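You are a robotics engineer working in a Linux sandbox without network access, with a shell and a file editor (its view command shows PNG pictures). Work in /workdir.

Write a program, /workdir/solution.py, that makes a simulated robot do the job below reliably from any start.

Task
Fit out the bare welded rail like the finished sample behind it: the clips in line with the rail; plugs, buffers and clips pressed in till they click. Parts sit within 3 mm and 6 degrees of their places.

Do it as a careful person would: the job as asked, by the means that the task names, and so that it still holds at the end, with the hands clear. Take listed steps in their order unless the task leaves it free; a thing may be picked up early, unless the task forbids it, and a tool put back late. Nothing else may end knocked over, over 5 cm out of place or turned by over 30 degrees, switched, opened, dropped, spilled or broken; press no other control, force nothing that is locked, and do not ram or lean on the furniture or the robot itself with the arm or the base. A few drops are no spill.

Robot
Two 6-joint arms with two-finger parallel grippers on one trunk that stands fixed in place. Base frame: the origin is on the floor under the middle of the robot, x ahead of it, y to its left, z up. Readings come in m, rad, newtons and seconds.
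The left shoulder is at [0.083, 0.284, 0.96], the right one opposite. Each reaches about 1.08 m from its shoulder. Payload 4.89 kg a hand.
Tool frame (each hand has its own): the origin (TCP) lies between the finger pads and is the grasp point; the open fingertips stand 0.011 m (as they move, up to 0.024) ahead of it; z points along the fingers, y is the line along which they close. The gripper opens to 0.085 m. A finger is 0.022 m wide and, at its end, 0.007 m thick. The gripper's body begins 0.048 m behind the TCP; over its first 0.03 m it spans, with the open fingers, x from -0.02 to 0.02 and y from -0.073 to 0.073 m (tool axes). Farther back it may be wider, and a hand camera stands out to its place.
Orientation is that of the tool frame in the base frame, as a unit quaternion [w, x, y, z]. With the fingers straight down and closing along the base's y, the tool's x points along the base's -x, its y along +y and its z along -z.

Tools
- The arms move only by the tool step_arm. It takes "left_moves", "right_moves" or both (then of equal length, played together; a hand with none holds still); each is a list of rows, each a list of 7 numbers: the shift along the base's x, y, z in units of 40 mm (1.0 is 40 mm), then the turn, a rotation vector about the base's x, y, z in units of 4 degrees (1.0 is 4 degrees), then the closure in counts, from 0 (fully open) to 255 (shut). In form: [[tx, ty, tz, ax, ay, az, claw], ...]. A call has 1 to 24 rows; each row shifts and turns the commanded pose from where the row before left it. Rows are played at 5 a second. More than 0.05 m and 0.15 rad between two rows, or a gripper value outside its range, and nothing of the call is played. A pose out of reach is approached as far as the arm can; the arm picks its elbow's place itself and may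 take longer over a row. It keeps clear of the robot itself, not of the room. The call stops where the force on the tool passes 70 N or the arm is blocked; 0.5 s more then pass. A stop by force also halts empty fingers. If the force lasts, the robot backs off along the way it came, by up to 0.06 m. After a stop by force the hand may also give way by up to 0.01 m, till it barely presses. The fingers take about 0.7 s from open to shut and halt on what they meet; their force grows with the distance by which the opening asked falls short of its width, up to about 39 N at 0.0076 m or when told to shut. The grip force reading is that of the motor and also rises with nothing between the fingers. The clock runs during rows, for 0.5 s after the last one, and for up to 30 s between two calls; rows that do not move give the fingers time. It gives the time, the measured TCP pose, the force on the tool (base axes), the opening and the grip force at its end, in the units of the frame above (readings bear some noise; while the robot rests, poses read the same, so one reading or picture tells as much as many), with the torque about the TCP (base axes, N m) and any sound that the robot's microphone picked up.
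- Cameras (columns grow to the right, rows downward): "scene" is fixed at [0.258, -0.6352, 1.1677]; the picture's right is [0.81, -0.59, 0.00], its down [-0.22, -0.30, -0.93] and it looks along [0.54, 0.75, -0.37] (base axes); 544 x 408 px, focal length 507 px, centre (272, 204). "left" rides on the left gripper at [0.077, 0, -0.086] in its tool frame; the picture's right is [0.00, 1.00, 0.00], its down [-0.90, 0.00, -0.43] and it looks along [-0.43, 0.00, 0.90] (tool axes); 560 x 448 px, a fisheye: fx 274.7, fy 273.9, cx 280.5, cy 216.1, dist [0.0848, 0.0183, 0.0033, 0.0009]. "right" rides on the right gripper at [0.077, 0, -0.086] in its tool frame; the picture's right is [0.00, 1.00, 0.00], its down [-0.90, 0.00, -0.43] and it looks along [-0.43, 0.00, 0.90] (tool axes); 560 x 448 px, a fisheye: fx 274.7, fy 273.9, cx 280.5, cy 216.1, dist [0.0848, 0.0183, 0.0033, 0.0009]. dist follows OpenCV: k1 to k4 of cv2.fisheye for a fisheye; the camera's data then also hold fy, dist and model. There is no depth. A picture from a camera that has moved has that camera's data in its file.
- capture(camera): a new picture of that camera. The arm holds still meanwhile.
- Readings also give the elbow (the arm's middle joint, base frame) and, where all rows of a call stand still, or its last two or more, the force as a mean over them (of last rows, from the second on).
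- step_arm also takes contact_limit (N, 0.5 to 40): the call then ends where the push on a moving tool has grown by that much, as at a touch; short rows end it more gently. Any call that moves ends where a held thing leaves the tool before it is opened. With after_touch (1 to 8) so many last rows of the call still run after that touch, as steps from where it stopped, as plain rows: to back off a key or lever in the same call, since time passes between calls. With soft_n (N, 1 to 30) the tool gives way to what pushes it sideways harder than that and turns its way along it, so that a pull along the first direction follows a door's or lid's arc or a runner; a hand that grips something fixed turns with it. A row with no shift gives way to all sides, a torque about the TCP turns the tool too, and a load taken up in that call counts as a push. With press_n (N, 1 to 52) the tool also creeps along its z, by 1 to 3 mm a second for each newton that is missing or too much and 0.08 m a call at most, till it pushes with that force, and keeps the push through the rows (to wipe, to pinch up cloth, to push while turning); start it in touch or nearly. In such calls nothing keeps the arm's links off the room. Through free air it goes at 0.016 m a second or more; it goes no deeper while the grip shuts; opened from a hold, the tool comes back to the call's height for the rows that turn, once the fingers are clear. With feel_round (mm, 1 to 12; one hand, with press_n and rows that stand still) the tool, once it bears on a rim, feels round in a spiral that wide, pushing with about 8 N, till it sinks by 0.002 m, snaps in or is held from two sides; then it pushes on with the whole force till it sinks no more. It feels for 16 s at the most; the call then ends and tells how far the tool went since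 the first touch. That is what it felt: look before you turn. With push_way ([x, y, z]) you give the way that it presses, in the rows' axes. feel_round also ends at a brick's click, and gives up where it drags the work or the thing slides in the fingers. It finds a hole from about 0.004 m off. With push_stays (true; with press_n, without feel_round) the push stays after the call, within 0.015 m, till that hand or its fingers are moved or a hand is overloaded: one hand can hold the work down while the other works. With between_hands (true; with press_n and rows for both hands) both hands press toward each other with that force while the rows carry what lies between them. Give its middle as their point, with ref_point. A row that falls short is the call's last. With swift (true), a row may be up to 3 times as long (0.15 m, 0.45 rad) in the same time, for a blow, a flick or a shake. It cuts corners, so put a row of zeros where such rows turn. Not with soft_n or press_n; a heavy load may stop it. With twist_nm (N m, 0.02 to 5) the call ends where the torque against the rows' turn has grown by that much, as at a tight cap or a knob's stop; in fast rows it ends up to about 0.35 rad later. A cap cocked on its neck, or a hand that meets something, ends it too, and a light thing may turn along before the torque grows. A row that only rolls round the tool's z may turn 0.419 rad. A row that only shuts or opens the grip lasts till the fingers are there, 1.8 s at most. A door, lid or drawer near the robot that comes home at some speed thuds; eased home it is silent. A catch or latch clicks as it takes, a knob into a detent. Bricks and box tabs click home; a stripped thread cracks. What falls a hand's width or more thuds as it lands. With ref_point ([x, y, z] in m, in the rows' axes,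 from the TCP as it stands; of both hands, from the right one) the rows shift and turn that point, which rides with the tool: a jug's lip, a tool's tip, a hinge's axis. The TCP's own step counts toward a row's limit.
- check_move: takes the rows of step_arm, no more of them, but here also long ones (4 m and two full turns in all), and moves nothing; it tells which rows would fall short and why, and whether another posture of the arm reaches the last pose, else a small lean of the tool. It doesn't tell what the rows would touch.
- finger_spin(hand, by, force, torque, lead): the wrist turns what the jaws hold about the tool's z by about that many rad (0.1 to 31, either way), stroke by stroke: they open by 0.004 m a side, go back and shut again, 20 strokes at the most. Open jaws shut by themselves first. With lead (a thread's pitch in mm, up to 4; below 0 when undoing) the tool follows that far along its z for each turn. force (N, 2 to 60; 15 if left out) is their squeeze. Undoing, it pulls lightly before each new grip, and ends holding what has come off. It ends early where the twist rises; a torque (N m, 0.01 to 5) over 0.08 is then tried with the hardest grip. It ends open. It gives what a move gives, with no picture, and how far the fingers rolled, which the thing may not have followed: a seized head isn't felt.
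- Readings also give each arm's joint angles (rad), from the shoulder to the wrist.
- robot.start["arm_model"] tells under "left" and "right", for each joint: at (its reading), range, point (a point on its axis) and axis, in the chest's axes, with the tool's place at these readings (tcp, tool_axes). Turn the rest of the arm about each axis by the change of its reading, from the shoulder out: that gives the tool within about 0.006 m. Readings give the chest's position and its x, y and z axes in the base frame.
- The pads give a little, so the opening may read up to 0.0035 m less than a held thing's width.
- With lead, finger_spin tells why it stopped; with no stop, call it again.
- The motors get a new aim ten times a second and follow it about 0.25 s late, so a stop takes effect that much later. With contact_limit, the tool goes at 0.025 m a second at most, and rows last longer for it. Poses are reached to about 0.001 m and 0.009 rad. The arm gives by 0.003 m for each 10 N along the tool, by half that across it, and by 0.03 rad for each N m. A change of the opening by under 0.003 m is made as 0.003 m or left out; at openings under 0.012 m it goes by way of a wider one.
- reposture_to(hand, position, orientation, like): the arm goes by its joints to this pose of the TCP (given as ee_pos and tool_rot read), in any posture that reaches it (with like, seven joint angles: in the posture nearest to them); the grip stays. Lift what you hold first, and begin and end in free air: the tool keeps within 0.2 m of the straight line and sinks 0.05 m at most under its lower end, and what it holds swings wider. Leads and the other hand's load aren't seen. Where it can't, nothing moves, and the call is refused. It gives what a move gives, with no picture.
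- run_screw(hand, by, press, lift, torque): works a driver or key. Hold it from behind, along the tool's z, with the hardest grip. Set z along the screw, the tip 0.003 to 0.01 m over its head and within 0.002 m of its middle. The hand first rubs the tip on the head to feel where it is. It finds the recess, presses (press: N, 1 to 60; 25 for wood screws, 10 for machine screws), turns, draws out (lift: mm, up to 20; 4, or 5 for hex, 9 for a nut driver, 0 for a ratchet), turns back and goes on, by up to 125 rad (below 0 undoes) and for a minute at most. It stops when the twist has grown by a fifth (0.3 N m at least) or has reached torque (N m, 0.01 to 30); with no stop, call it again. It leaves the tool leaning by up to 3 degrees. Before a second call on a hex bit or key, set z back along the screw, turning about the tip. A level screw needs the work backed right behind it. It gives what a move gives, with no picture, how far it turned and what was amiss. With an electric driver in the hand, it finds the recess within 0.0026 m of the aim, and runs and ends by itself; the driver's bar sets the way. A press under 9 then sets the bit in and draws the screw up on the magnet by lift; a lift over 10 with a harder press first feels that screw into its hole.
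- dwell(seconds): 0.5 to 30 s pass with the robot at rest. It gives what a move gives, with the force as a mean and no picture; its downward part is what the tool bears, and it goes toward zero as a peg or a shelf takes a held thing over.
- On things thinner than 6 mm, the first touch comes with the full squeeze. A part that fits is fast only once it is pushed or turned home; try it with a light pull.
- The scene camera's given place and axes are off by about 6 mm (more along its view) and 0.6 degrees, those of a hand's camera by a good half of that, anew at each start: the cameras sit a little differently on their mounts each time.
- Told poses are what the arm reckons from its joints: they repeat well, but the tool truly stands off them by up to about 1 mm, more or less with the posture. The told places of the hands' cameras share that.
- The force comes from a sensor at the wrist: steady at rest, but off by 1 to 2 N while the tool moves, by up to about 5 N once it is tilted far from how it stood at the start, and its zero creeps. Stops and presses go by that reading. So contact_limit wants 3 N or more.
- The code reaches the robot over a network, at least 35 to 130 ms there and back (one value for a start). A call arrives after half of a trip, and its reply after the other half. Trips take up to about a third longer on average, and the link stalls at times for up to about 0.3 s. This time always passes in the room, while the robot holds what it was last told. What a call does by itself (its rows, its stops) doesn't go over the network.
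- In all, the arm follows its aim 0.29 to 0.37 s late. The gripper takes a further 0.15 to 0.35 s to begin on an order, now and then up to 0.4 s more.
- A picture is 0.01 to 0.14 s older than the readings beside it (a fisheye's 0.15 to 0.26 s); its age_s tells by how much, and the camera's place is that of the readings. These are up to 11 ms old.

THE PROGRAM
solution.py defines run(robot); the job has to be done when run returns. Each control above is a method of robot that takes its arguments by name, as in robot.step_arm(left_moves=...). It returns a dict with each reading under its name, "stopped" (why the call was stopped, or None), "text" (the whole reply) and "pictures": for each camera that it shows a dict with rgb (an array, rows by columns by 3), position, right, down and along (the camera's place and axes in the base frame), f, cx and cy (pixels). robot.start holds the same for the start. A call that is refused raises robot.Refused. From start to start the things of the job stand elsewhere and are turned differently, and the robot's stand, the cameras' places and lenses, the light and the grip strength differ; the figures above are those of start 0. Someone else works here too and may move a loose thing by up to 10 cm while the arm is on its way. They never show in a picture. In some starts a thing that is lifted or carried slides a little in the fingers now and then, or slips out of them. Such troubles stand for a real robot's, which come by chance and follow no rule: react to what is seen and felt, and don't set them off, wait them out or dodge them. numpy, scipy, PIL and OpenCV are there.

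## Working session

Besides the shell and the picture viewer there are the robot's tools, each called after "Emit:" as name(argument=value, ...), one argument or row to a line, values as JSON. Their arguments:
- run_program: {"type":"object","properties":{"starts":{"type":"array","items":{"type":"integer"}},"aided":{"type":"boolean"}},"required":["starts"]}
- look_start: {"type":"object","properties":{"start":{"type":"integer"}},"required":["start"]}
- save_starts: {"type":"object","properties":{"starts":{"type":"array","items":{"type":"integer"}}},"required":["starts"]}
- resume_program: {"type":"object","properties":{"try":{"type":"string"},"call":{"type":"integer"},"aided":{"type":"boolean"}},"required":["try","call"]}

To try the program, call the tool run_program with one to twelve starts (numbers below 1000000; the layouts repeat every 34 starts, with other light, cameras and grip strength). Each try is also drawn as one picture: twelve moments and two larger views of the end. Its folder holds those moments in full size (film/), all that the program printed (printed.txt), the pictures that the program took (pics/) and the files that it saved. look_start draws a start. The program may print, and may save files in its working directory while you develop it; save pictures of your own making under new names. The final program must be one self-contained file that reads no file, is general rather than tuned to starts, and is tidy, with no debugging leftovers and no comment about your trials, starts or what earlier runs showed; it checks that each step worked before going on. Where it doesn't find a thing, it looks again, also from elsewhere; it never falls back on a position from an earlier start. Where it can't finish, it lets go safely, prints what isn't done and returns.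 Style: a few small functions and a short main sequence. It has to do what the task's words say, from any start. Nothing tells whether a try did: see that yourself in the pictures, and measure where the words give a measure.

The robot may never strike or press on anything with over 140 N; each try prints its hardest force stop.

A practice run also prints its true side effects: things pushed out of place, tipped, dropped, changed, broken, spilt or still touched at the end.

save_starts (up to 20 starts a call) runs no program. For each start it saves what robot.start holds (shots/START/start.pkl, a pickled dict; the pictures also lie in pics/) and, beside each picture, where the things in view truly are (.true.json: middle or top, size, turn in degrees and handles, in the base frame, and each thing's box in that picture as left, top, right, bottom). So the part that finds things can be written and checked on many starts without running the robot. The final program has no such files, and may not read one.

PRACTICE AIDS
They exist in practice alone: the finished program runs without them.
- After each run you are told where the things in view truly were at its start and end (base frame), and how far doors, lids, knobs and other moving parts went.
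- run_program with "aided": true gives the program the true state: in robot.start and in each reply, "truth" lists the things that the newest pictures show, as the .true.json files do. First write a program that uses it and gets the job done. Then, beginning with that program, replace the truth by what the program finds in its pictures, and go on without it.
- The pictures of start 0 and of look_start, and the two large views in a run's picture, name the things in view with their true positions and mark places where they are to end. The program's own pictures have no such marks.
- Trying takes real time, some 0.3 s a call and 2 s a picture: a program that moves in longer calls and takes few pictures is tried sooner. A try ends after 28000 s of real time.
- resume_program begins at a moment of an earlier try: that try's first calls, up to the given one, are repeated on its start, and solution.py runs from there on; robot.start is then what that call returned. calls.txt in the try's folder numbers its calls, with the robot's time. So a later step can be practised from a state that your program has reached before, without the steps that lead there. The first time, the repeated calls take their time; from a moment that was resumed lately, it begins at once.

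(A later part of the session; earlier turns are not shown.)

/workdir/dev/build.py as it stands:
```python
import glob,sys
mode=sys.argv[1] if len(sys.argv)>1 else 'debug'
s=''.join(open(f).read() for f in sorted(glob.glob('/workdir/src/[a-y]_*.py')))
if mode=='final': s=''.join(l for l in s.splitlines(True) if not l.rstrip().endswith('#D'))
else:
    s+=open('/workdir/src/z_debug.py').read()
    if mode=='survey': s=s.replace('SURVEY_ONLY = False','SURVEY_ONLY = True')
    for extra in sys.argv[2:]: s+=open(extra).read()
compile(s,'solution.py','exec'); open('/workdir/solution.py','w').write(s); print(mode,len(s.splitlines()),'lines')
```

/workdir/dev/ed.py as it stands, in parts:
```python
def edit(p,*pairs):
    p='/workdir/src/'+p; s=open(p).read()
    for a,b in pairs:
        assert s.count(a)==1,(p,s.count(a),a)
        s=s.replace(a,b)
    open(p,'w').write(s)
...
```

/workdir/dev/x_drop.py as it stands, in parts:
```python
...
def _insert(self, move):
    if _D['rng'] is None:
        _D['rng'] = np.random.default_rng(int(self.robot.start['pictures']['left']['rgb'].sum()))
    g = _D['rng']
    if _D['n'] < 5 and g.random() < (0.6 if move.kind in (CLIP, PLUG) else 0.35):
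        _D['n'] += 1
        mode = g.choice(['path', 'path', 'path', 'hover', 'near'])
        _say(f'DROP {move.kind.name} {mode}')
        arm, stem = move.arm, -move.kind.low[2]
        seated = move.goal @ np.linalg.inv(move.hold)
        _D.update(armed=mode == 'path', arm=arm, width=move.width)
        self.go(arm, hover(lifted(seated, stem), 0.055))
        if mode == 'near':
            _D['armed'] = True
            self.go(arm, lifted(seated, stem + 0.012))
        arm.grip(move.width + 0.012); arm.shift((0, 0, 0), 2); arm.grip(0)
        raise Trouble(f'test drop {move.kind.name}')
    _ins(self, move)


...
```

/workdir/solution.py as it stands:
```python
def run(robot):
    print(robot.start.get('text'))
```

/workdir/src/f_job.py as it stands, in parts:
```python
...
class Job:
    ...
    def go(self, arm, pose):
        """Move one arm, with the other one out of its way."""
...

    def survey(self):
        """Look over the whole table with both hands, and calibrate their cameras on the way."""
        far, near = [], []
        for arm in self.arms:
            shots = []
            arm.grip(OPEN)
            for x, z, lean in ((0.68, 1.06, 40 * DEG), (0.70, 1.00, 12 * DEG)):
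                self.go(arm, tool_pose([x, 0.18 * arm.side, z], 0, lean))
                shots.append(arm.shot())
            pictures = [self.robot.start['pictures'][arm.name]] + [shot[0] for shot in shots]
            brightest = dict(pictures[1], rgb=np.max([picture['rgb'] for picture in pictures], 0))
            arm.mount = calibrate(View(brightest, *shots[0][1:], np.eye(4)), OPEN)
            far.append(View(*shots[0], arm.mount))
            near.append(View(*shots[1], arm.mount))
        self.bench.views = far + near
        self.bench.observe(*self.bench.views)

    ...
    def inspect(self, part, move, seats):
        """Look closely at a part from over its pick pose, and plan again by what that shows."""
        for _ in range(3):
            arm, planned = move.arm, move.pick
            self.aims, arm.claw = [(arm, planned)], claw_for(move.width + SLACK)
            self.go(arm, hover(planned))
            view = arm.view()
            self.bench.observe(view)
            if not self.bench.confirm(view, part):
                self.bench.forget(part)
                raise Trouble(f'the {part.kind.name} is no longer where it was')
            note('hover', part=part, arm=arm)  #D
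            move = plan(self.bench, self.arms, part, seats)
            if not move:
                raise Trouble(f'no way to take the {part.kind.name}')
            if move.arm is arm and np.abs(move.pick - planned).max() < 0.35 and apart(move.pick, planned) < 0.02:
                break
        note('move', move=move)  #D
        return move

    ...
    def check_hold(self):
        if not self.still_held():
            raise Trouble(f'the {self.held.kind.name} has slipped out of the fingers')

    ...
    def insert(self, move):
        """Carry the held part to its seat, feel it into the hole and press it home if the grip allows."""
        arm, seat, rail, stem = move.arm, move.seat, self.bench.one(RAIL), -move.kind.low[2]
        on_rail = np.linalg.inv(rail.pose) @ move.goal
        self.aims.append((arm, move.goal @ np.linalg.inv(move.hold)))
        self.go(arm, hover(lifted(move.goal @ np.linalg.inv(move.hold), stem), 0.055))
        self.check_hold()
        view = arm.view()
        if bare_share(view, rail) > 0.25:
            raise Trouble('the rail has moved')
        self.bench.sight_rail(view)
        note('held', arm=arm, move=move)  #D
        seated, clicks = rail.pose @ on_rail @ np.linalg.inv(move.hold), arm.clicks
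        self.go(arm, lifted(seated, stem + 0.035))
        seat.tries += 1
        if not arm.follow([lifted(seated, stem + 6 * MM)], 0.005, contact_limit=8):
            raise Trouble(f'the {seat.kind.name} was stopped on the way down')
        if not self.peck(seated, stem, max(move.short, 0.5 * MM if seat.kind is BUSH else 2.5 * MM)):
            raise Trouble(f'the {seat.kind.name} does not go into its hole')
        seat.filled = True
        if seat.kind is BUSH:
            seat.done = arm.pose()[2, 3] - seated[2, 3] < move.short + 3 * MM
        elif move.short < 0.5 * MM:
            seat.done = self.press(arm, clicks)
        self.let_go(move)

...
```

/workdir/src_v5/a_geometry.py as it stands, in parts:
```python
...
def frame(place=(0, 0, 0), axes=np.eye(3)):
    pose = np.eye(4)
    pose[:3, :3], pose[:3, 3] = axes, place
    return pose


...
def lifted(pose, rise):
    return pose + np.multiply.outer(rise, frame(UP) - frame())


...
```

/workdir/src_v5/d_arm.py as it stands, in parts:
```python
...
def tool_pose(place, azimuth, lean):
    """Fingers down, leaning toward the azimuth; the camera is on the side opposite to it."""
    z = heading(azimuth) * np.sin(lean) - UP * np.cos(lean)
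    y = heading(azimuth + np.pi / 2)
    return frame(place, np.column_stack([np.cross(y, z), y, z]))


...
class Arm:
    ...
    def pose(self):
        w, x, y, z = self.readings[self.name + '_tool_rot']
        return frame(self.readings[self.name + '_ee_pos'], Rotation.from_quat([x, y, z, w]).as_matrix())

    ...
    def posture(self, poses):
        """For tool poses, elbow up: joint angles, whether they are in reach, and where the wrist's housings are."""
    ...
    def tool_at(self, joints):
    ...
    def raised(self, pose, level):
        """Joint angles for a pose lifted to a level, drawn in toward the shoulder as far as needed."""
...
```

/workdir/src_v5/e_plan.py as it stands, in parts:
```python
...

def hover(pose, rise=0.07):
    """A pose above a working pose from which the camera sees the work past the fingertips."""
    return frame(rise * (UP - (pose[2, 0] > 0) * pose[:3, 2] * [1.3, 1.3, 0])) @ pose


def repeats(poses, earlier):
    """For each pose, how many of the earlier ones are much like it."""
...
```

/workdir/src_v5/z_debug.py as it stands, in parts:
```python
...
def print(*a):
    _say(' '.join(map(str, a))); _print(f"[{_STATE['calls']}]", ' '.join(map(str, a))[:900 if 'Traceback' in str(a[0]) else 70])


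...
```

Emit:
resume_program(
  try="021_start150",
  call=275,
)

```text
start 150: the program ran to its end; ended at 496 s after 0 calls; force stops 0; side effects: none; picture: runs/022_start150/film.png
truly, at the start (base frame, m): welded rail middle [0.939, -0.022, 0.79], turned -95.0 degrees; collar bush middle [0.857, -0.007, 0.763], turned 129.0 degrees; collar bush middle [0.824, -0.293, 0.763], turned -135.0 degrees; tube plug middle [0.839, -0.182, 0.751], turned -134.0 degrees; rubber buffer middle [0.786, 0.283, 0.751], turned 11.0 degrees; cable clip middle [0.755, 0.1, 0.763], turned -91.0 degrees; tube plug middle [0.77, -0.416, 0.751], turned 65.0 degrees; rubber buffer middle [0.788, 0.033, 0.754], turned 18.0 degrees; cable clip middle [0.859, -0.112, 0.749], turned 59.0 degrees; clip block middle [0.755, 0.125, 0.749], turned -91.0 degrees; bush block middle [0.75, -0.15, 0.761], turned -90.0 degrees
truly, at the end (base frame, m): welded rail middle [0.938, -0.023, 0.79], turned -95.0 degrees; collar bush middle [0.857, -0.007, 0.763], turned 129.0 degrees; collar bush middle [0.824, -0.293, 0.763], turned -135.0 degrees; tube plug middle [0.924, -0.192, 0.838], turned 175.0 degrees; rubber buffer middle [0.786, 0.283, 0.751], turned 11.0 degrees; cable clip middle [0.936, -0.045, 0.785], turned -94.0 degrees; tube plug middle [0.953, 0.146, 0.813], turned 86.0 degrees; rubber buffer middle [0.94, -0.001, 0.784], turned 122.0 degrees; cable clip middle [0.948, 0.087, 0.785], turned 84.0 degrees; clip block middle [0.755, 0.125, 0.749], turned -91.0 degrees
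time: 496.3
left_ee_pos: [0.8008, 0.3032, 0.8974]
left_tool_rot: [-0.314, -0.12, 0.941, -0.041]
left_force: [0.6, 0.1, 0.3]
left_ft_torque: [-0.06, 0.04, 0.0]
left_grip_width: 0.032
left_grip_force: 0.2
left_joint angles: [-0.061, 1.325, 0.0, 0.021, 0.71, 1.456, 0.154]
left_elbow: [0.472, 0.438, 1.0631]
left hand out of reach, approached as far as the arm can: row 15 (row 15: joint 3 at its end (1 is at the shoulder); short by 0.007 m and 0.0 rad)
right_ee_pos: [0.5007, -0.4993, 1.0497]
right_tool_rot: [0.0, 0.002, 1.0, 0.003]
right_force: [0.0, 0.0, -0.6]
right_ft_torque: [-0.03, -0.01, 0.0]
right_grip_width: 0.04
right_grip_force: 0.0
right_joint angles: [-0.485, -0.129, 0.0, 1.93, 1.799, 1.566, -0.482]
right_elbow: [0.015, -0.388, 1.3811]
left joints allow a turn about the tool's z of: [3.142, -2.793]
chest position: [0.0003, -0.0002, 0.9598]
chest axes: [[1.0, 0.0001, -0.0002], [-0.0001, 1.0, 0.0], [0.0002, 0.0, 1.0]]
```

```bash
cd /workdir/dev; cat ed.py; python3 - <<'EOF'
from ed import *
edit('f_job.py',
("""    def survey(self):
""","""    def look_over(self, arm, pose, rise):
        \"\"\"A view from above a working pose, from where the camera sees the work past the fingertips.\"\"\"
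        over = frame(rise * (UP - (pose[2, 0] > 0) * pose[:3, 2] * [1.3, 1.3, 0])) @ pose
        self.go(arm, arm.tool_at(arm.raised(over, TABLE)))
        return arm.view()

    def survey(self):
"""),
("""            self.go(arm, hover(planned))
            view = arm.view()
""","""            view = self.look_over(arm, planned, 0.07)
"""),
("""        self.go(arm, hover(lifted(move.goal @ np.linalg.inv(move.hold), stem), 0.055))
        self.check_hold()
        view = arm.view()
""","""        view = self.look_over(arm, lifted(move.goal @ np.linalg.inv(move.hold), stem), 0.055)
        self.check_hold()
"""))
edit('e_plan.py',
('''def hover(pose, rise=0.07):
    """A pose above a working pose from which the camera sees the work past the fingertips."""
    return frame(rise * (UP - (pose[2, 0] > 0) * pose[:3, 2] * [1.3, 1.3, 0])) @ pose


''',''))
EOF
cd ..; grep -n hover src/*.py dev/x_drop.py; sed -i 's/self.go(arm, hover(lifted(seated, stem), 0.055))/self.look_over(arm, lifted(seated, stem), 0.055)/' dev/x_drop.py; python3 dev/build.py debug; python3 - <<'EOF'
import solution as s, numpy as np
rng=np.random.default_rng(0)
for name in ('left','right'):
    a=s.Arm(None,name,{}); e=[];m=[]
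    for _ in range(3000):
        p=s.tool_pose([rng.uniform(.6,1.1),rng.uniform(-.4,.4),rng.uniform(.78,.95)],rng.uniform(-3.1,3.1),rng.uniform(-.9,.9))
        try: q=a.tool_at(a.raised(p,s.TABLE))
        except s.Trouble: continue
        (e if a.posture(p)[1] else m).append(abs(p-q).max())
    print(name,len(e),max(e),len(m))
EOF
```

```text
def edit(p,*pairs):
    p='/workdir/src/'+p; s=open(p).read()
    for a,b in pairs:
        assert s.count(a)==1,(p,s.count(a),a)
        s=s.replace(a,b)
    open(p,'w').write(s)
def between(p,a,b,new):
    p='/workdir/src/'+p; s=open(p).read(); i=s.index(a); j=s.index(b,i) if b else len(s); open(p,'w').write(s[:i]+new+s[j:])
src/f_job.py:115:            note('hover', part=part, arm=arm)  #D
src/z_debug.py:37:    if tag == 'hover':
dev/x_drop.py:12:        mode = g.choice(['path', 'path', 'path', 'hover', 'near'])
dev/x_drop.py:17:        self.go(arm, hover(lifted(seated, stem), 0.055))
debug 1521 lines
left 1248 8.049116928532385e-16 1501
right 1223 7.771561172376096e-16 1555
```

Emit:
run_program(
  starts=[161,162,163,164,165,166,168,169,170,171,172,184],
  aided=false,
)

```text
start 161: the program ran to its end; ended at 482 s after 248 calls; force stops 0; side effects: none; picture: runs/023_start161/film.png
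truly, at the start (base frame, m): welded rail middle [0.822, -0.055, 0.79], turned -89.0 degrees; collar bush middle [0.924, -0.023, 0.763], turned 99.0 degrees; collar bush middle [0.721, -0.446, 0.763], turned 14.0 degrees; tube plug middle [0.629, -0.056, 0.751], turned 130.0 degrees; rubber buffer middle [0.757, 0.011, 0.751], turned 59.0 degrees; cable clip middle [0.675, 0.132, 0.763], turned -89.0 degrees; tube plug middle [0.761, -0.356, 0.751], turned -29.0 degrees; rubber buffer middle [0.946, 0.03, 0.751], turned 166.0 degrees; cable clip middle [0.653, 0.008, 0.749], turned 24.0 degrees; clip block middle [0.675, 0.157, 0.749], turned -89.0 degrees; bush block middle [0.7, -0.15, 0.761], turned -90.0 degrees
truly, at the end (base frame, m): welded rail middle [0.817, -0.056, 0.79], turned -89.0 degrees; collar bush middle [0.816, 0.01, 0.767], turned 148.0 degrees; collar bush middle [0.819, -0.166, 0.767], turned 90.0 degrees; tube plug middle [0.814, 0.114, 0.813], turned -179.0 degrees; rubber buffer middle [0.818, -0.122, 0.784], turned -178.0 degrees; cable clip middle [0.818, -0.078, 0.785], turned -89.0 degrees; tube plug middle [0.82, -0.226, 0.838], turned 1.0 degrees; rubber buffer middle [0.817, -0.034, 0.784], turned 160.0 degrees; cable clip middle [0.815, 0.054, 0.785], turned 90.0 degrees
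[248] The rail is fitted out like the sample.
[248] END t=482 cpu=71

start 162: the program ran to its end; ended at 487 s after 270 calls; force stops 0; side effects: none; picture: runs/023_start162/film.png
truly, at the start (base frame, m): welded rail middle [0.943, 0.122, 0.79], turned -97.0 degrees; collar bush middle [0.801, -0.048, 0.763], turned -121.0 degrees; collar bush middle [0.849, -0.194, 0.763], turned -168.0 degrees; tube plug middle [0.828, 0.071, 0.751], turned -158.0 degrees; rubber buffer middle [0.702, 0.356, 0.751], turned -51.0 degrees; cable clip middle [0.761, 0.29, 0.763], turned -90.0 degrees; tube plug middle [0.752, -0.13, 0.751], turned -40.0 degrees; rubber buffer middle [0.846, 0.266, 0.751], turned -87.0 degrees; cable clip middle [0.711, 0.132, 0.749], turned -133.0 degrees; bush block middle [0.75, 0.0, 0.761], turned -90.0 degrees; clip block middle [0.761, 0.315, 0.749], turned -90.0 degrees
truly, at the end (base frame, m): welded rail middle [0.941, 0.121, 0.79], turned -97.0 degrees; collar bush middle [0.929, 0.012, 0.767], turned -155.0 degrees; collar bush middle [0.949, 0.186, 0.767], turned 159.0 degrees; tube plug middle [0.922, -0.047, 0.838], turned 174.0 degrees; rubber buffer middle [0.934, 0.056, 0.784], turned -146.0 degrees; cable clip middle [0.939, 0.1, 0.785], turned -96.0 degrees; tube plug middle [0.961, 0.29, 0.813], turned -7.0 degrees; rubber buffer middle [0.944, 0.143, 0.784], turned 157.0 degrees; cable clip middle [0.954, 0.231, 0.785], turned 85.0 degrees; clip block middle [0.761, 0.315, 0.749], turned -90.0 degrees
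[270] The rail is fitted out like the sample.
[270] END t=487 cpu=72

start 163: the program ran to its end; ended at 545 s after 263 calls; force stops 0; side effects: none; picture: runs/023_start163/film.png
truly, at the start (base frame, m): welded rail middle [0.904, 0.081, 0.79], turned -95.0 degrees; collar bush middle [0.664, -0.021, 0.763], turned 88.0 degrees; collar bush middle [0.706, -0.236, 0.763], turned -94.0 degrees; tube plug middle [0.771, 0.083, 0.751], turned 123.0 degrees; rubber buffer middle [0.702, 0.327, 0.751], turned -169.0 degrees; cable clip middle [0.738, 0.249, 0.763], turned -89.0 degrees; tube plug middle [0.749, -0.167, 0.751], turned 136.0 degrees; rubber buffer middle [0.794, 0.198, 0.751], turned -111.0 degrees; cable clip middle [0.738, 0.199, 0.763], turned -89.0 degrees; clip block middle [0.737, 0.274, 0.749], turned -89.0 degrees; bush block middle [0.75, -0.05, 0.761], turned -90.0 degrees
truly, at the end (base frame, m): welded rail middle [0.9, 0.08, 0.79], turned -95.0 degrees; collar bush middle [0.906, 0.146, 0.767], turned 38.0 degrees; collar bush middle [0.891, -0.03, 0.767], turned -98.0 degrees; tube plug middle [0.915, 0.249, 0.813], turned 85.0 degrees; rubber buffer middle [0.894, 0.014, 0.784], turned -150.0 degrees; cable clip middle [0.898, 0.058, 0.785], turned -95.0 degrees; tube plug middle [0.886, -0.089, 0.838], turned 85.0 degrees; rubber buffer middle [0.902, 0.102, 0.784], turned 139.0 degrees; cable clip middle [0.909, 0.19, 0.785], turned -95.0 degrees; clip block middle [0.737, 0.274, 0.749], turned -89.0 degrees
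[263] The rail is fitted out like the sample.
[263] END t=545 cpu=153

start 164: the program ran to its end; ended at 504 s after 260 calls; force stops 0; side effects: none; picture: runs/023_start164/film.png
truly, at the start (base frame, m): welded rail middle [0.88, -0.019, 0.79], turned -62.0 degrees; collar bush middle [0.742, -0.377, 0.763], turned -79.0 degrees; collar bush middle [0.688, -0.026, 0.763], turned 161.0 degrees; tube plug middle [0.619, -0.032, 0.751], turned -162.0 degrees; rubber buffer middle [0.607, 0.167, 0.751], turned -46.0 degrees; cable clip middle [0.703, 0.127, 0.763], turned -84.0 degrees; tube plug middle [0.769, -0.27, 0.751], turned -152.0 degrees; rubber buffer middle [0.727, 0.359, 0.751], turned 177.0 degrees; cable clip middle [0.704, 0.026, 0.749], turned 61.0 degrees; clip block middle [0.701, 0.152, 0.749], turned -84.0 degrees; bush block middle [0.7, -0.15, 0.761], turned -90.0 degrees
truly, at the end (base frame, m): welded rail middle [0.875, -0.019, 0.79], turned -62.0 degrees; collar bush middle [0.927, -0.116, 0.767], turned -94.0 degrees; collar bush middle [0.844, 0.039, 0.767], turned 160.0 degrees; tube plug middle [0.795, 0.131, 0.813], turned -152.0 degrees; rubber buffer middle [0.864, 0.001, 0.784], turned 162.0 degrees; cable clip middle [0.885, -0.038, 0.785], turned -61.0 degrees; tube plug middle [0.955, -0.169, 0.838], turned -152.0 degrees; rubber buffer middle [0.906, -0.077, 0.784], turned -151.0 degrees; cable clip middle [0.823, 0.078, 0.785], turned 118.0 degrees
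[260] The rail is fitted out like the sample.
[260] END t=504 cpu=79

start 165: the program ran to its end; ended at 495 s after 265 calls; force stops 0; side effects: none; picture: runs/023_start165/film.png
truly, at the start (base frame, m): welded rail middle [0.882, -0.109, 0.79], turned -103.0 degrees; collar bush middle [0.643, -0.347, 0.763], turned 157.0 degrees; collar bush middle [0.774, -0.104, 0.763], turned 15.0 degrees; tube plug middle [0.661, -0.032, 0.751], turned 165.0 degrees; rubber buffer middle [0.761, -0.009, 0.751], turned -150.0 degrees; cable clip middle [0.777, 0.192, 0.763], turned -88.0 degrees; tube plug middle [0.826, -0.363, 0.751], turned -77.0 degrees; rubber buffer middle [0.622, 0.188, 0.751], turned -178.0 degrees; cable clip middle [0.705, 0.052, 0.749], turned 87.0 degrees; bush block middle [0.7, -0.15, 0.761], turned -90.0 degrees; clip block middle [0.776, 0.217, 0.749], turned -88.0 degrees
truly, at the end (base frame, m): welded rail middle [0.88, -0.111, 0.79], turned -104.0 degrees; collar bush middle [0.896, -0.047, 0.767], turned -169.0 degrees; collar bush middle [0.855, -0.218, 0.767], turned 65.0 degrees; tube plug middle [0.92, 0.054, 0.813], turned 166.0 degrees; rubber buffer middle [0.865, -0.175, 0.784], turned -178.0 degrees; cable clip middle [0.875, -0.132, 0.785], turned -104.0 degrees; tube plug middle [0.84, -0.276, 0.838], turned -104.0 degrees; rubber buffer middle [0.885, -0.089, 0.784], turned 105.0 degrees; cable clip middle [0.906, -0.004, 0.785], turned 76.0 degrees
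[265] The rail is fitted out like the sample.
[265] END t=496 cpu=72

start 166: the program ran to its end; ended at 539 s after 287 calls; force stops 0; side effects: none; picture: runs/023_start166/film.png
truly, at the start (base frame, m): welded rail middle [0.94, 0.131, 0.79], turned -98.0 degrees; collar bush middle [0.797, 0.277, 0.763], turned -105.0 degrees; collar bush middle [0.821, 0.016, 0.763], turned 73.0 degrees; tube plug middle [0.664, -0.193, 0.751], turned -67.0 degrees; rubber buffer middle [0.716, 0.081, 0.751], turned 8.0 degrees; cable clip middle [0.715, 0.285, 0.763], turned -74.0 degrees; tube plug middle [0.832, 0.07, 0.751], turned -81.0 degrees; rubber buffer middle [0.825, 0.133, 0.751], turned -38.0 degrees; cable clip middle [0.827, 0.184, 0.749], turned 31.0 degrees; clip block middle [0.708, 0.309, 0.749], turned -74.0 degrees; bush block middle [0.75, 0.0, 0.761], turned -90.0 degrees
truly, at the end (base frame, m): welded rail middle [0.938, 0.131, 0.79], turned -98.0 degrees; collar bush middle [0.947, 0.196, 0.767], turned -146.0 degrees; collar bush middle [0.923, 0.022, 0.767], turned 85.0 degrees; tube plug middle [0.962, 0.299, 0.813], turned -98.0 degrees; rubber buffer middle [0.929, 0.066, 0.784], turned -140.0 degrees; cable clip middle [0.935, 0.109, 0.785], turned -98.0 degrees; tube plug middle [0.914, -0.037, 0.838], turned -8.0 degrees; rubber buffer middle [0.941, 0.153, 0.784], turned 96.0 degrees; cable clip middle [0.953, 0.24, 0.785], turned 83.0 degrees; clip block middle [0.708, 0.309, 0.749], turned -74.0 degrees
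[287] The rail is fitted out like the sample.
[287] END t=538 cpu=99

start 168: the program ran to its end; ended at 459 s after 272 calls; force stops 0; side effects: none; picture: runs/023_start168/film.png
truly, at the start (base frame, m): welded rail middle [0.915, 0.055, 0.79], turned -88.0 degrees; collar bush middle [0.827, 0.14, 0.763], turned 36.0 degrees; collar bush middle [0.761, -0.175, 0.763], turned 172.0 degrees; tube plug middle [0.867, -0.233, 0.751], turned 144.0 degrees; rubber buffer middle [0.835, 0.245, 0.751], turned 141.0 degrees; cable clip middle [0.717, 0.275, 0.763], turned -71.0 degrees; tube plug middle [0.706, -0.105, 0.751], turned -124.0 degrees; rubber buffer middle [0.673, 0.132, 0.751], turned 54.0 degrees; cable clip middle [0.762, 0.165, 0.749], turned -144.0 degrees; clip block middle [0.709, 0.299, 0.749], turned -71.0 degrees; bush block middle [0.75, 0.0, 0.761], turned -90.0 degrees
truly, at the end (base frame, m): welded rail middle [0.913, 0.056, 0.79], turned -87.0 degrees; collar bush middle [0.909, 0.121, 0.767], turned -7.0 degrees; collar bush middle [0.918, -0.055, 0.767], turned 162.0 degrees; tube plug middle [0.921, -0.114, 0.838], turned -178.0 degrees; rubber buffer middle [0.916, -0.01, 0.784], turned 179.0 degrees; cable clip middle [0.914, 0.034, 0.785], turned -86.0 degrees; tube plug middle [0.905, 0.225, 0.813], turned -87.0 degrees; rubber buffer middle [0.912, 0.078, 0.784], turned 127.0 degrees; cable clip middle [0.908, 0.165, 0.785], turned 93.0 degrees; clip block middle [0.709, 0.299, 0.749], turned -71.0 degrees
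[272] The rail is fitted out like the sample.
[272] END t=459 cpu=53

start 169: the program ran to its end; ended at 553 s after 288 calls; force stops 0; side effects: none; picture: runs/023_start169/film.png
truly, at the start (base frame, m): welded rail middle [0.908, -0.047, 0.79], turned -91.0 degrees; collar bush middle [0.678, -0.418, 0.763], turned 33.0 degrees; collar bush middle [0.823, -0.088, 0.763], turned 92.0 degrees; tube plug middle [0.811, -0.433, 0.751], turned 127.0 degrees; rubber buffer middle [0.82, 0.091, 0.751], turned 89.0 degrees; cable clip middle [0.723, 0.058, 0.763], turned -99.0 degrees; tube plug middle [0.747, -0.353, 0.751], turned -107.0 degrees; rubber buffer middle [0.849, 0.202, 0.751], turned -77.0 degrees; cable clip middle [0.804, 0.028, 0.749], turned 127.0 degrees; bush block middle [0.75, -0.2, 0.761], turned -90.0 degrees; clip block middle [0.727, 0.082, 0.749], turned -99.0 degrees
truly, at the end (base frame, m): welded rail middle [0.906, -0.047, 0.79], turned -91.0 degrees; collar bush middle [0.908, 0.019, 0.767], turned 122.0 degrees; collar bush middle [0.904, -0.158, 0.767], turned 31.0 degrees; tube plug middle [0.91, 0.123, 0.813], turned 89.0 degrees; rubber buffer middle [0.905, -0.113, 0.784], turned 166.0 degrees; cable clip middle [0.906, -0.069, 0.785], turned -91.0 degrees; tube plug middle [0.902, -0.217, 0.838], turned -91.0 degrees; rubber buffer middle [0.907, -0.025, 0.784], turned 145.0 degrees; cable clip middle [0.909, 0.063, 0.785], turned 89.0 degrees
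[288] The rail is fitted out like the sample.
[288] END t=553 cpu=107

start 170: the program ran to its end; ended at 530 s after 272 calls; force stops 0; side effects: none; picture: runs/023_start170/film.png
truly, at the start (base frame, m): welded rail middle [0.93, 0.092, 0.79], turned 101.0 degrees; collar bush middle [0.882, -0.151, 0.763], turned -55.0 degrees; collar bush middle [0.723, 0.162, 0.763], turned -54.0 degrees; tube plug middle [0.721, -0.323, 0.751], turned -160.0 degrees; rubber buffer middle [0.772, 0.039, 0.751], turned -125.0 degrees; cable clip middle [0.786, 0.285, 0.763], turned -66.0 degrees; tube plug middle [0.757, -0.192, 0.751], turned 114.0 degrees; rubber buffer middle [0.753, 0.116, 0.751], turned 93.0 degrees; cable clip middle [0.806, 0.239, 0.763], turned -66.0 degrees; clip block middle [0.776, 0.308, 0.749], turned -66.0 degrees; bush block middle [0.75, -0.05, 0.761], turned -90.0 degrees
truly, at the end (base frame, m): welded rail middle [0.928, 0.092, 0.79], turned 101.0 degrees; collar bush middle [0.941, 0.027, 0.767], turned -63.0 degrees; collar bush middle [0.907, 0.2, 0.767], turned 6.0 degrees; tube plug middle [0.96, -0.075, 0.813], turned -169.0 degrees; rubber buffer middle [0.932, 0.07, 0.784], turned -157.0 degrees; cable clip middle [0.924, 0.113, 0.785], turned -79.0 degrees; tube plug middle [0.896, 0.259, 0.838], turned 101.0 degrees; rubber buffer middle [0.916, 0.157, 0.784], turned 143.0 degrees; cable clip middle [0.949, -0.016, 0.785], turned -79.0 degrees
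[272] The rail is fitted out like the sample.
[272] END t=530 cpu=102

start 171: the program ran to its end; ended at 520 s after 260 calls; force stops 0; side effects: none; picture: runs/023_start171/film.png
truly, at the start (base frame, m): welded rail middle [0.897, -0.008, 0.79], turned 89.0 degrees; collar bush middle [0.817, 0.03, 0.763], turned -179.0 degrees; collar bush middle [0.694, -0.042, 0.763], turned 163.0 degrees; tube plug middle [0.627, 0.06, 0.751], turned 58.0 degrees; rubber buffer middle [0.827, 0.11, 0.751], turned 43.0 degrees; cable clip middle [0.7, 0.125, 0.763], turned -90.0 degrees; tube plug middle [0.768, -0.139, 0.751], turned 173.0 degrees; rubber buffer middle [0.767, 0.254, 0.751], turned -19.0 degrees; cable clip middle [0.7, 0.075, 0.763], turned -90.0 degrees; bush block middle [0.7, -0.15, 0.761], turned -90.0 degrees; clip block middle [0.7, 0.15, 0.749], turned -90.0 degrees
truly, at the end (base frame, m): welded rail middle [0.895, -0.008, 0.79], turned 89.0 degrees; collar bush middle [0.897, 0.102, 0.767], turned -124.0 degrees; collar bush middle [0.894, -0.074, 0.767], turned -150.0 degrees; tube plug middle [0.899, 0.162, 0.838], turned 88.0 degrees; rubber buffer middle [0.897, 0.058, 0.784], turned 153.0 degrees; cable clip middle [0.896, 0.014, 0.785], turned -91.0 degrees; tube plug middle [0.892, -0.178, 0.813], turned 179.0 degrees; rubber buffer middle [0.895, -0.03, 0.784], turned -170.0 degrees; cable clip middle [0.893, -0.118, 0.785], turned -92.0 degrees
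[260] The rail is fitted out like the sample.
[260] END t=520 cpu=91

start 172: the program ran to its end; ended at 591 s after 330 calls; force stops 0; side effects: none; picture: runs/023_start172/film.png
truly, at the start (base frame, m): welded rail middle [0.87, 0.036, 0.79], turned -95.0 degrees; collar bush middle [0.7, -0.355, 0.763], turned 127.0 degrees; collar bush middle [0.635, -0.279, 0.763], turned -34.0 degrees; tube plug middle [0.767, 0.027, 0.751], turned -81.0 degrees; rubber buffer middle [0.708, 0.04, 0.751], turned -152.0 degrees; cable clip middle [0.767, 0.256, 0.763], turned -93.0 degrees; tube plug middle [0.657, -0.195, 0.751], turned -13.0 degrees; rubber buffer middle [0.769, -0.116, 0.751], turned -65.0 degrees; cable clip middle [0.764, 0.206, 0.763], turned -93.0 degrees; clip block middle [0.768, 0.281, 0.749], turned -93.0 degrees; bush block middle [0.7, -0.1, 0.761], turned -90.0 degrees
truly, at the end (base frame, m): welded rail middle [0.87, 0.035, 0.79], turned -95.0 degrees; collar bush middle [0.876, 0.101, 0.767], turned -176.0 degrees; collar bush middle [0.862, -0.074, 0.767], turned 52.0 degrees; tube plug middle [0.883, 0.205, 0.813], turned -95.0 degrees; rubber buffer middle [0.872, 0.057, 0.784], turned 113.0 degrees; cable clip middle [0.868, 0.013, 0.785], turned -94.0 degrees; tube plug middle [0.856, -0.134, 0.838], turned -5.0 degrees; rubber buffer middle [0.865, -0.031, 0.784], turned -138.0 degrees; cable clip middle [0.878, 0.145, 0.785], turned -94.0 degrees
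[330] The rail is fitted out like the sample.
[330] END t=591 cpu=92

start 184: the program ran to its end; ended at 672 s after 379 calls; force stops 0; side effects: none; picture: runs/023_start184/film.png
truly, at the start (base frame, m): welded rail middle [0.939, -0.022, 0.79], turned -95.0 degrees; collar bush middle [0.857, -0.007, 0.763], turned 129.0 degrees; collar bush middle [0.824, -0.293, 0.763], turned -135.0 degrees; tube plug middle [0.839, -0.182, 0.751], turned -134.0 degrees; rubber buffer middle [0.786, 0.283, 0.751], turned 11.0 degrees; cable clip middle [0.755, 0.1, 0.763], turned -91.0 degrees; tube plug middle [0.77, -0.416, 0.751], turned 65.0 degrees; rubber buffer middle [0.788, 0.033, 0.754], turned 18.0 degrees; cable clip middle [0.859, -0.112, 0.749], turned 59.0 degrees; clip block middle [0.755, 0.125, 0.749], turned -91.0 degrees; bush block middle [0.75, -0.15, 0.761], turned -90.0 degrees
truly, at the end (base frame, m): welded rail middle [0.94, -0.025, 0.79], turned -93.0 degrees; collar bush middle [0.944, 0.041, 0.767], turned 93.0 degrees; collar bush middle [0.933, -0.135, 0.767], turned 177.0 degrees; tube plug middle [0.93, -0.194, 0.838], turned 177.0 degrees; rubber buffer middle [0.941, -0.003, 0.784], turned 100.0 degrees; cable clip middle [0.939, -0.046, 0.785], turned -93.0 degrees; tube plug middle [0.95, 0.145, 0.813], turned 87.0 degrees; rubber buffer middle [0.936, -0.09, 0.784], turned -155.0 degrees; cable clip middle [0.947, 0.085, 0.785], turned 87.0 degrees
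[379] The rail is fitted out like the sample.
[379] END t=672 cpu=100
```

```bash
cd /workdir; python3 - <<'EOF'
import glob,re
for d in sorted(glob.glob('runs/02[03]_*')):
    L=open(d+'/trace.txt').read().splitlines(); out=[]; kind=None; n=0
    for l in L:
        w=l.split()
        if len(w)>3 and w[2]=='hover': kind=w[3]
        if len(w)>2 and w[2]=='peck': n+=1
        elif n: out.append(f'{kind[:3]}{n}'); n=0
    F=[float(re.findall(r'[-\d.]+',l.split('pressed')[1])[2]) for l in L if ' pressed ' in l]
    print(d[5:],' '.join(out),'| maxF',max(F),'noclick',sum('click False' in l for l in L))
EOF
grep -E "hover|move|peck|pressed|touch|gripped" runs/023_start184/trace.txt | cut -c1-150 | head -70
```

```text
020_start137 plu1 plu1 cli1 cli1 buf1 buf1 bus1 bus1 | maxF 24.1 noclick 0
020_start138 plu1 plu1 cli1 cli1 buf3 buf1 bus1 bus1 | maxF 28.7 noclick 0
020_start139 plu1 plu1 cli2 cli1 buf1 buf2 bus1 bus2 | maxF 45.8 noclick 0
020_start140 plu1 plu3 cli1 cli1 buf1 buf1 bus1 bus1 | maxF 32.9 noclick 0
020_start141 plu1 plu1 cli1 cli1 buf1 buf1 bus1 bus1 | maxF 34.2 noclick 0
020_start142 plu1 plu1 cli1 cli1 buf1 buf1 bus1 bus1 | maxF 41.4 noclick 0
020_start143 plu1 plu1 cli1 cli1 buf1 buf3 bus1 bus1 | maxF 30.0 noclick 0
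020_start144 plu1 plu3 cli1 cli1 buf1 buf1 bus1 bus1 | maxF 43.3 noclick 0
020_start145 plu1 plu1 cli1 cli1 buf1 buf1 bus1 bus1 | maxF 31.4 noclick 0
020_start146 plu1 plu1 cli1 cli1 buf1 buf1 bus1 bus1 | maxF 39.9 noclick 0
020_start148 plu1 plu1 cli1 cli1 buf1 buf1 bus1 bus1 | maxF 30.8 noclick 0
020_start149 plu1 plu1 cli1 cli3 buf3 buf5 bus1 bus1 | maxF 41.9 noclick 0
023_start161 plu1 plu1 cli1 cli1 buf1 buf1 bus1 bus1 | maxF 26.0 noclick 0
023_start162 plu1 plu1 cli1 cli1 buf2 buf1 bus1 bus1 | maxF 33.3 noclick 0
023_start163 plu1 plu1 cli1 cli1 buf1 buf1 bus1 bus1 | maxF 40.6 noclick 0
023_start164 plu1 plu1 cli1 cli1 buf1 buf1 bus1 bus1 | maxF 42.6 noclick 0
023_start165 plu1 plu1 cli2 cli1 buf1 buf1 bus1 bus1 | maxF 41.5 noclick 0
023_start166 plu1 plu1 cli1 cli1 buf1 buf1 bus1 bus1 | maxF 45.1 noclick 0
023_start168 plu1 plu1 cli1 cli1 buf1 buf6 bus2 bus1 | maxF 46.1 noclick 0
023_start169 plu1 plu1 cli1 cli1 buf1 buf1 bus3 bus1 | maxF 37.2 noclick 0
023_start170 plu1 plu1 cli1 cli1 buf1 buf1 bus1 bus1 | maxF 35.3 noclick 0
023_start171 plu1 plu1 cli1 cli1 buf1 buf1 bus1 bus1 | maxF 43.8 noclick 0
023_start172 plu1 plu1 cli2 cli1 buf7 buf7 bus1 bus1 | maxF 28.9 noclick 0
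023_start184 plu5 plu1 cli5 cli1 buf1 buf8 bus1 bus1 | maxF 38.6 noclick 0
[16 55s] hover plug [ 843.4 -182.4  751.2] tilt 0 x 47 
[16 55s] move right cost 0.3 pick az 47 lean 24 -> [170.   0.  60.] [ 930.2 -191.9] az -5 lean 24 short 0.0
[22 70s] gripped w 40.0 off [-0.7  0.1  0.2] f [0.  0.2 0.4]
[32 84s] peck [0. 0.] depth -3.0 off [-0.4  0.2] f [ 0.8 -0.3  1.2] tq [14. 14.  7.]
[38 91s] peck [-1.4  0. ] depth -3.1 off [-0.3  0.4] f [ 0.2 -0.1  1.4] tq [12. 13.  5.]
[41 95s] peck [1.4 0. ] depth -3.0 off [-0.4 -0.1] f [0.6 0.2 1.3] tq [ 9. 14.  4.]
[47 102s] peck [-0.7 -1.2] depth -2.9 off [-0.4 -0.9] f [ 0.2 -0.2  1.5] tq [ 8. 13.  4.]
[53 110s] peck [-0.7  1.2] depth 10.0 off [0.  1.1] f [-0.5 -0.2  4.4] tq [9. 8. 5.]
[59 117s] pressed [ 1.2  0.6 38.6] click True
[66 127s] hover plug [ 770.7 -418.9  751.2] tilt 0 x 66 
[66 127s] move right cost 1.4 pick az -24 lean -0 -> None [ 680. -240.] az -30 lean -0 short 0.0
[72 139s] gripped w 40.0 off [ 0.4 -0.1 -0.2] f [-0.4 -0.1  0.4]
[82 160s] hover plug [ 677.7 -239.   751.2] tilt 0 x 60 
[82 160s] move left cost 0.3 pick az -30 lean 24 -> [-170.    0.   35.] [956.6 143.9] az -5 lean 24 short 0.0
[88 172s] gripped w 40.0 off [-0.6 -0.2  0.4] f [ 0.5  0.6 -0.6]
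[98 189s] peck [0. 0.] depth 11.2 off [-0.3 -0.4] f [0.6 0.6 0.8] tq [-27.  13. -15.]
[103 194s] pressed [-0.9  0.9 25.3] click True
[112 214s] hover clip [757.7  97.6 763. ] tilt 0 x 90 
[112 214s] move right cost 0.4 pick az 0 lean 37 -> [22.  0.  0.] [935.6 -43.8] az -5 lean 37 short 0.0
[115 226s] gripped w 22.0 off [-0.3  0.2  0.2] f [0.3 0.  0.3]
[124 239s] peck [0. 0.] depth -2.3 off [-0.3  0. ] f [ 0.  -0.1  1.2] tq [13. 21. 10.]
[130 246s] peck [-1.4  0. ] depth -2.6 off [-0.6 -0.2] f [ 0.6 -0.1  0.7] tq [16. 24. 12.]
[136 253s] peck [1.4 0. ] depth -2.4 off [-0.3 -0.4] f [ 0.1 -0.1  0.7] tq [14. 21. 13.]
[140 258s] peck [-0.7 -1.2] depth -2.6 off [-0.5  0.2] f [0.2 0.1 0.9] tq [15. 20. 10.]
[146 265s] peck [-0.7  1.2] depth 6.2 off [-0.5  0.6] f [-1.1  1.8  2.3] tq [13. 22. 10.]
[149 268s] pressed [ 1.5  0.1 18.6] click True
[155 276s] hover clip [ 859.2 -114.9  749. ] tilt 90 x 59 
[155 276s] move right cost 2.2 pick az -31 lean 12 -> None [680. -80.] az 60 lean 12 short 0.0
[161 288s] gripped w 22.0 off [ 0.5 -0.4  0.1] f [ 1.  -0.3 -0.5]
[170 310s] hover clip [679.1 -80.  749. ] tilt 90 x 151 
[170 310s] move left cost 1.0 pick az 61 lean -53 -> [-110.   -0.   -0.] [953.2  83.8] az -5 lean 37 short 3.2
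[176 320s] gripped w 22.0 off [0.7 0.3 1. ] f [-0.7  0.   0.2]
[186 337s] peck [0. 0.] depth 7.2 off [-0.  -0.1] f [1.  1.  0.2] tq [-34.  10. -30.]
[195 349s] gripped w 22.0 off [0.2 0.1 0.2] f [-0.1  0.5  0.2]
[198 353s] pressed [-2.5  1.8 17.5] click True
[204 365s] hover buffer [784.7 283.1 751. ] tilt 90 x 101 
[204 365s] move left cost 2.2 pick az 11 lean -0 -> None [680. 200.] az 60 lean -0 short 0.0
[210 379s] gripped w 20.8 off [-0.3 -0.2  0.2] f [ 0.5 -0.6  0.4]
[218 394s] hover buffer [676.5 205.4 751. ] tilt 90 x 150 
[218 394s] move left cost 1.1 pick az 60 lean -37 -> [-22.  -0.  -0.] [940.7  -0.6] az -50 lean 53 short 5.0
[221 401s] gripped w 20.8 off [-0.1  0.   0.2] f [ 0.3 -0.5 -0.1]
[229 417s] peck [0. 0.] depth 6.2 off [-0.  -0.4] f [0.9 0.5 0.8] tq [ -6.  15. -24.]
[237 429s] touch left az -35 lean 37 height 3.1
[241 433s] pressed [-1.3  1.4 23.1] click True
[246 440s] hover buffer [786.4  32.4 751. ] tilt 90 x 71 
[246 440s] move left cost 4.2 pick az -19 lean 0 -> None [680. -40.] az -60 lean 0 short 0.0
[252 453s] gripped w 20.8 off [-0.7  0.7  1. ] f [-0.1  0.   0.1]
[261 474s] hover buffer [677.4 -40.5 751. ] tilt 90 x 34 
[261 474s] move right cost 2.1 pick az -56 lean -37 -> [66.  0.  0.] [933.2 -87.5] az 25 lean 53 short 5.0
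[267 486s] gripped w 20.8 off [-0.1 -0.7 -0.3] f [-0.1  0.4 -0.1]
[277 503s] peck [0. 0.] depth -1.6 off [0.  0.4] f [0.5 1.3 1.6] tq [11. 29. 32.]
[283 510s] peck [-1.4  0. ] depth -1.6 off [-0.1  0.7] f [0.7 0.3 1.2] tq [17. 30. 40.]
[288 516s] peck [1.4 0. ] depth -1.6 off [-0.3 -0. ] f [0.6 0.7 0.7] tq [17. 23. 35.]
[294 523s] peck [-0.7 -1.2] depth -1.6 off [0.2 0.2] f [0.2 0.4 1.5] tq [14. 31. 38.]
[300 530s] peck [-0.7  1.2] depth -1.5 off [ 0.6 -0.4] f [0.7 0.9 1.4] tq [13. 27. 35.]
[306 537s] peck [ 0.7 -1.2] depth -1.7 off [-0.1 -0.1] f [0.3 1.  1.8] tq [10. 23. 25.]
[312 544s] peck [0.7 1.2] depth -1.7 off [-0.1  0.4] f [0.7 1.1 1.7] tq [11. 31. 33.]
[318 551s] peck [-2.8  0. ] depth 6.1 off [ 0.1 -0.2] f [0.2 0.9 0.5] tq [12. 37. 37.]
[326 563s] touch right az 26 lean 37 height 3.0
[331 569s] pressed [-4.6 -1.4 28.9] click True
[337 584s] hover bush [854.7  -6.4 763. ] tilt 0 x 4 
[337 584s] move left cost 0.7 pick az -26 lean 45 -> [-66.  -0.  -0.] [949.6  43.3] az -64 lean 45 short 0.0
[343 595s] gripped w 24.8 off [-0.6 -0.6  0.1] f [-0.2  0.2  0.5]
[353 611s] peck [0. 0.] depth 35.7 off [0.2 0.2] f [-0.4  0.4 -0.4] tq [ 2.  0. -3.]
[360 626s] hover bush [ 826.  -295.8  763. ] tilt 0 x -2 
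[360 626s] move right cost 1.0 pick az -2 lean 37 -> [110.   0.   0.] [ 931.5 -131.3] az -49 lean 37 short 0.0
[366 638s] gripped w 24.5 off [ 0.4 -0.3  0.4] f [0.1 0.  0.6]
[373 652s] peck [0. 0.] depth 35.3 off [-0.1  0.5] f [-0.5  0.8  0.4] tq [16. 13.  6.]
```

```bash
cd /workdir; cp -r src src_v6; python3 dev/build.py final; cp solution.py final_v6.py; python3 dev/build.py debug dev/x_drop.py
```

```text
final 1417 lines
debug 1559 lines
```

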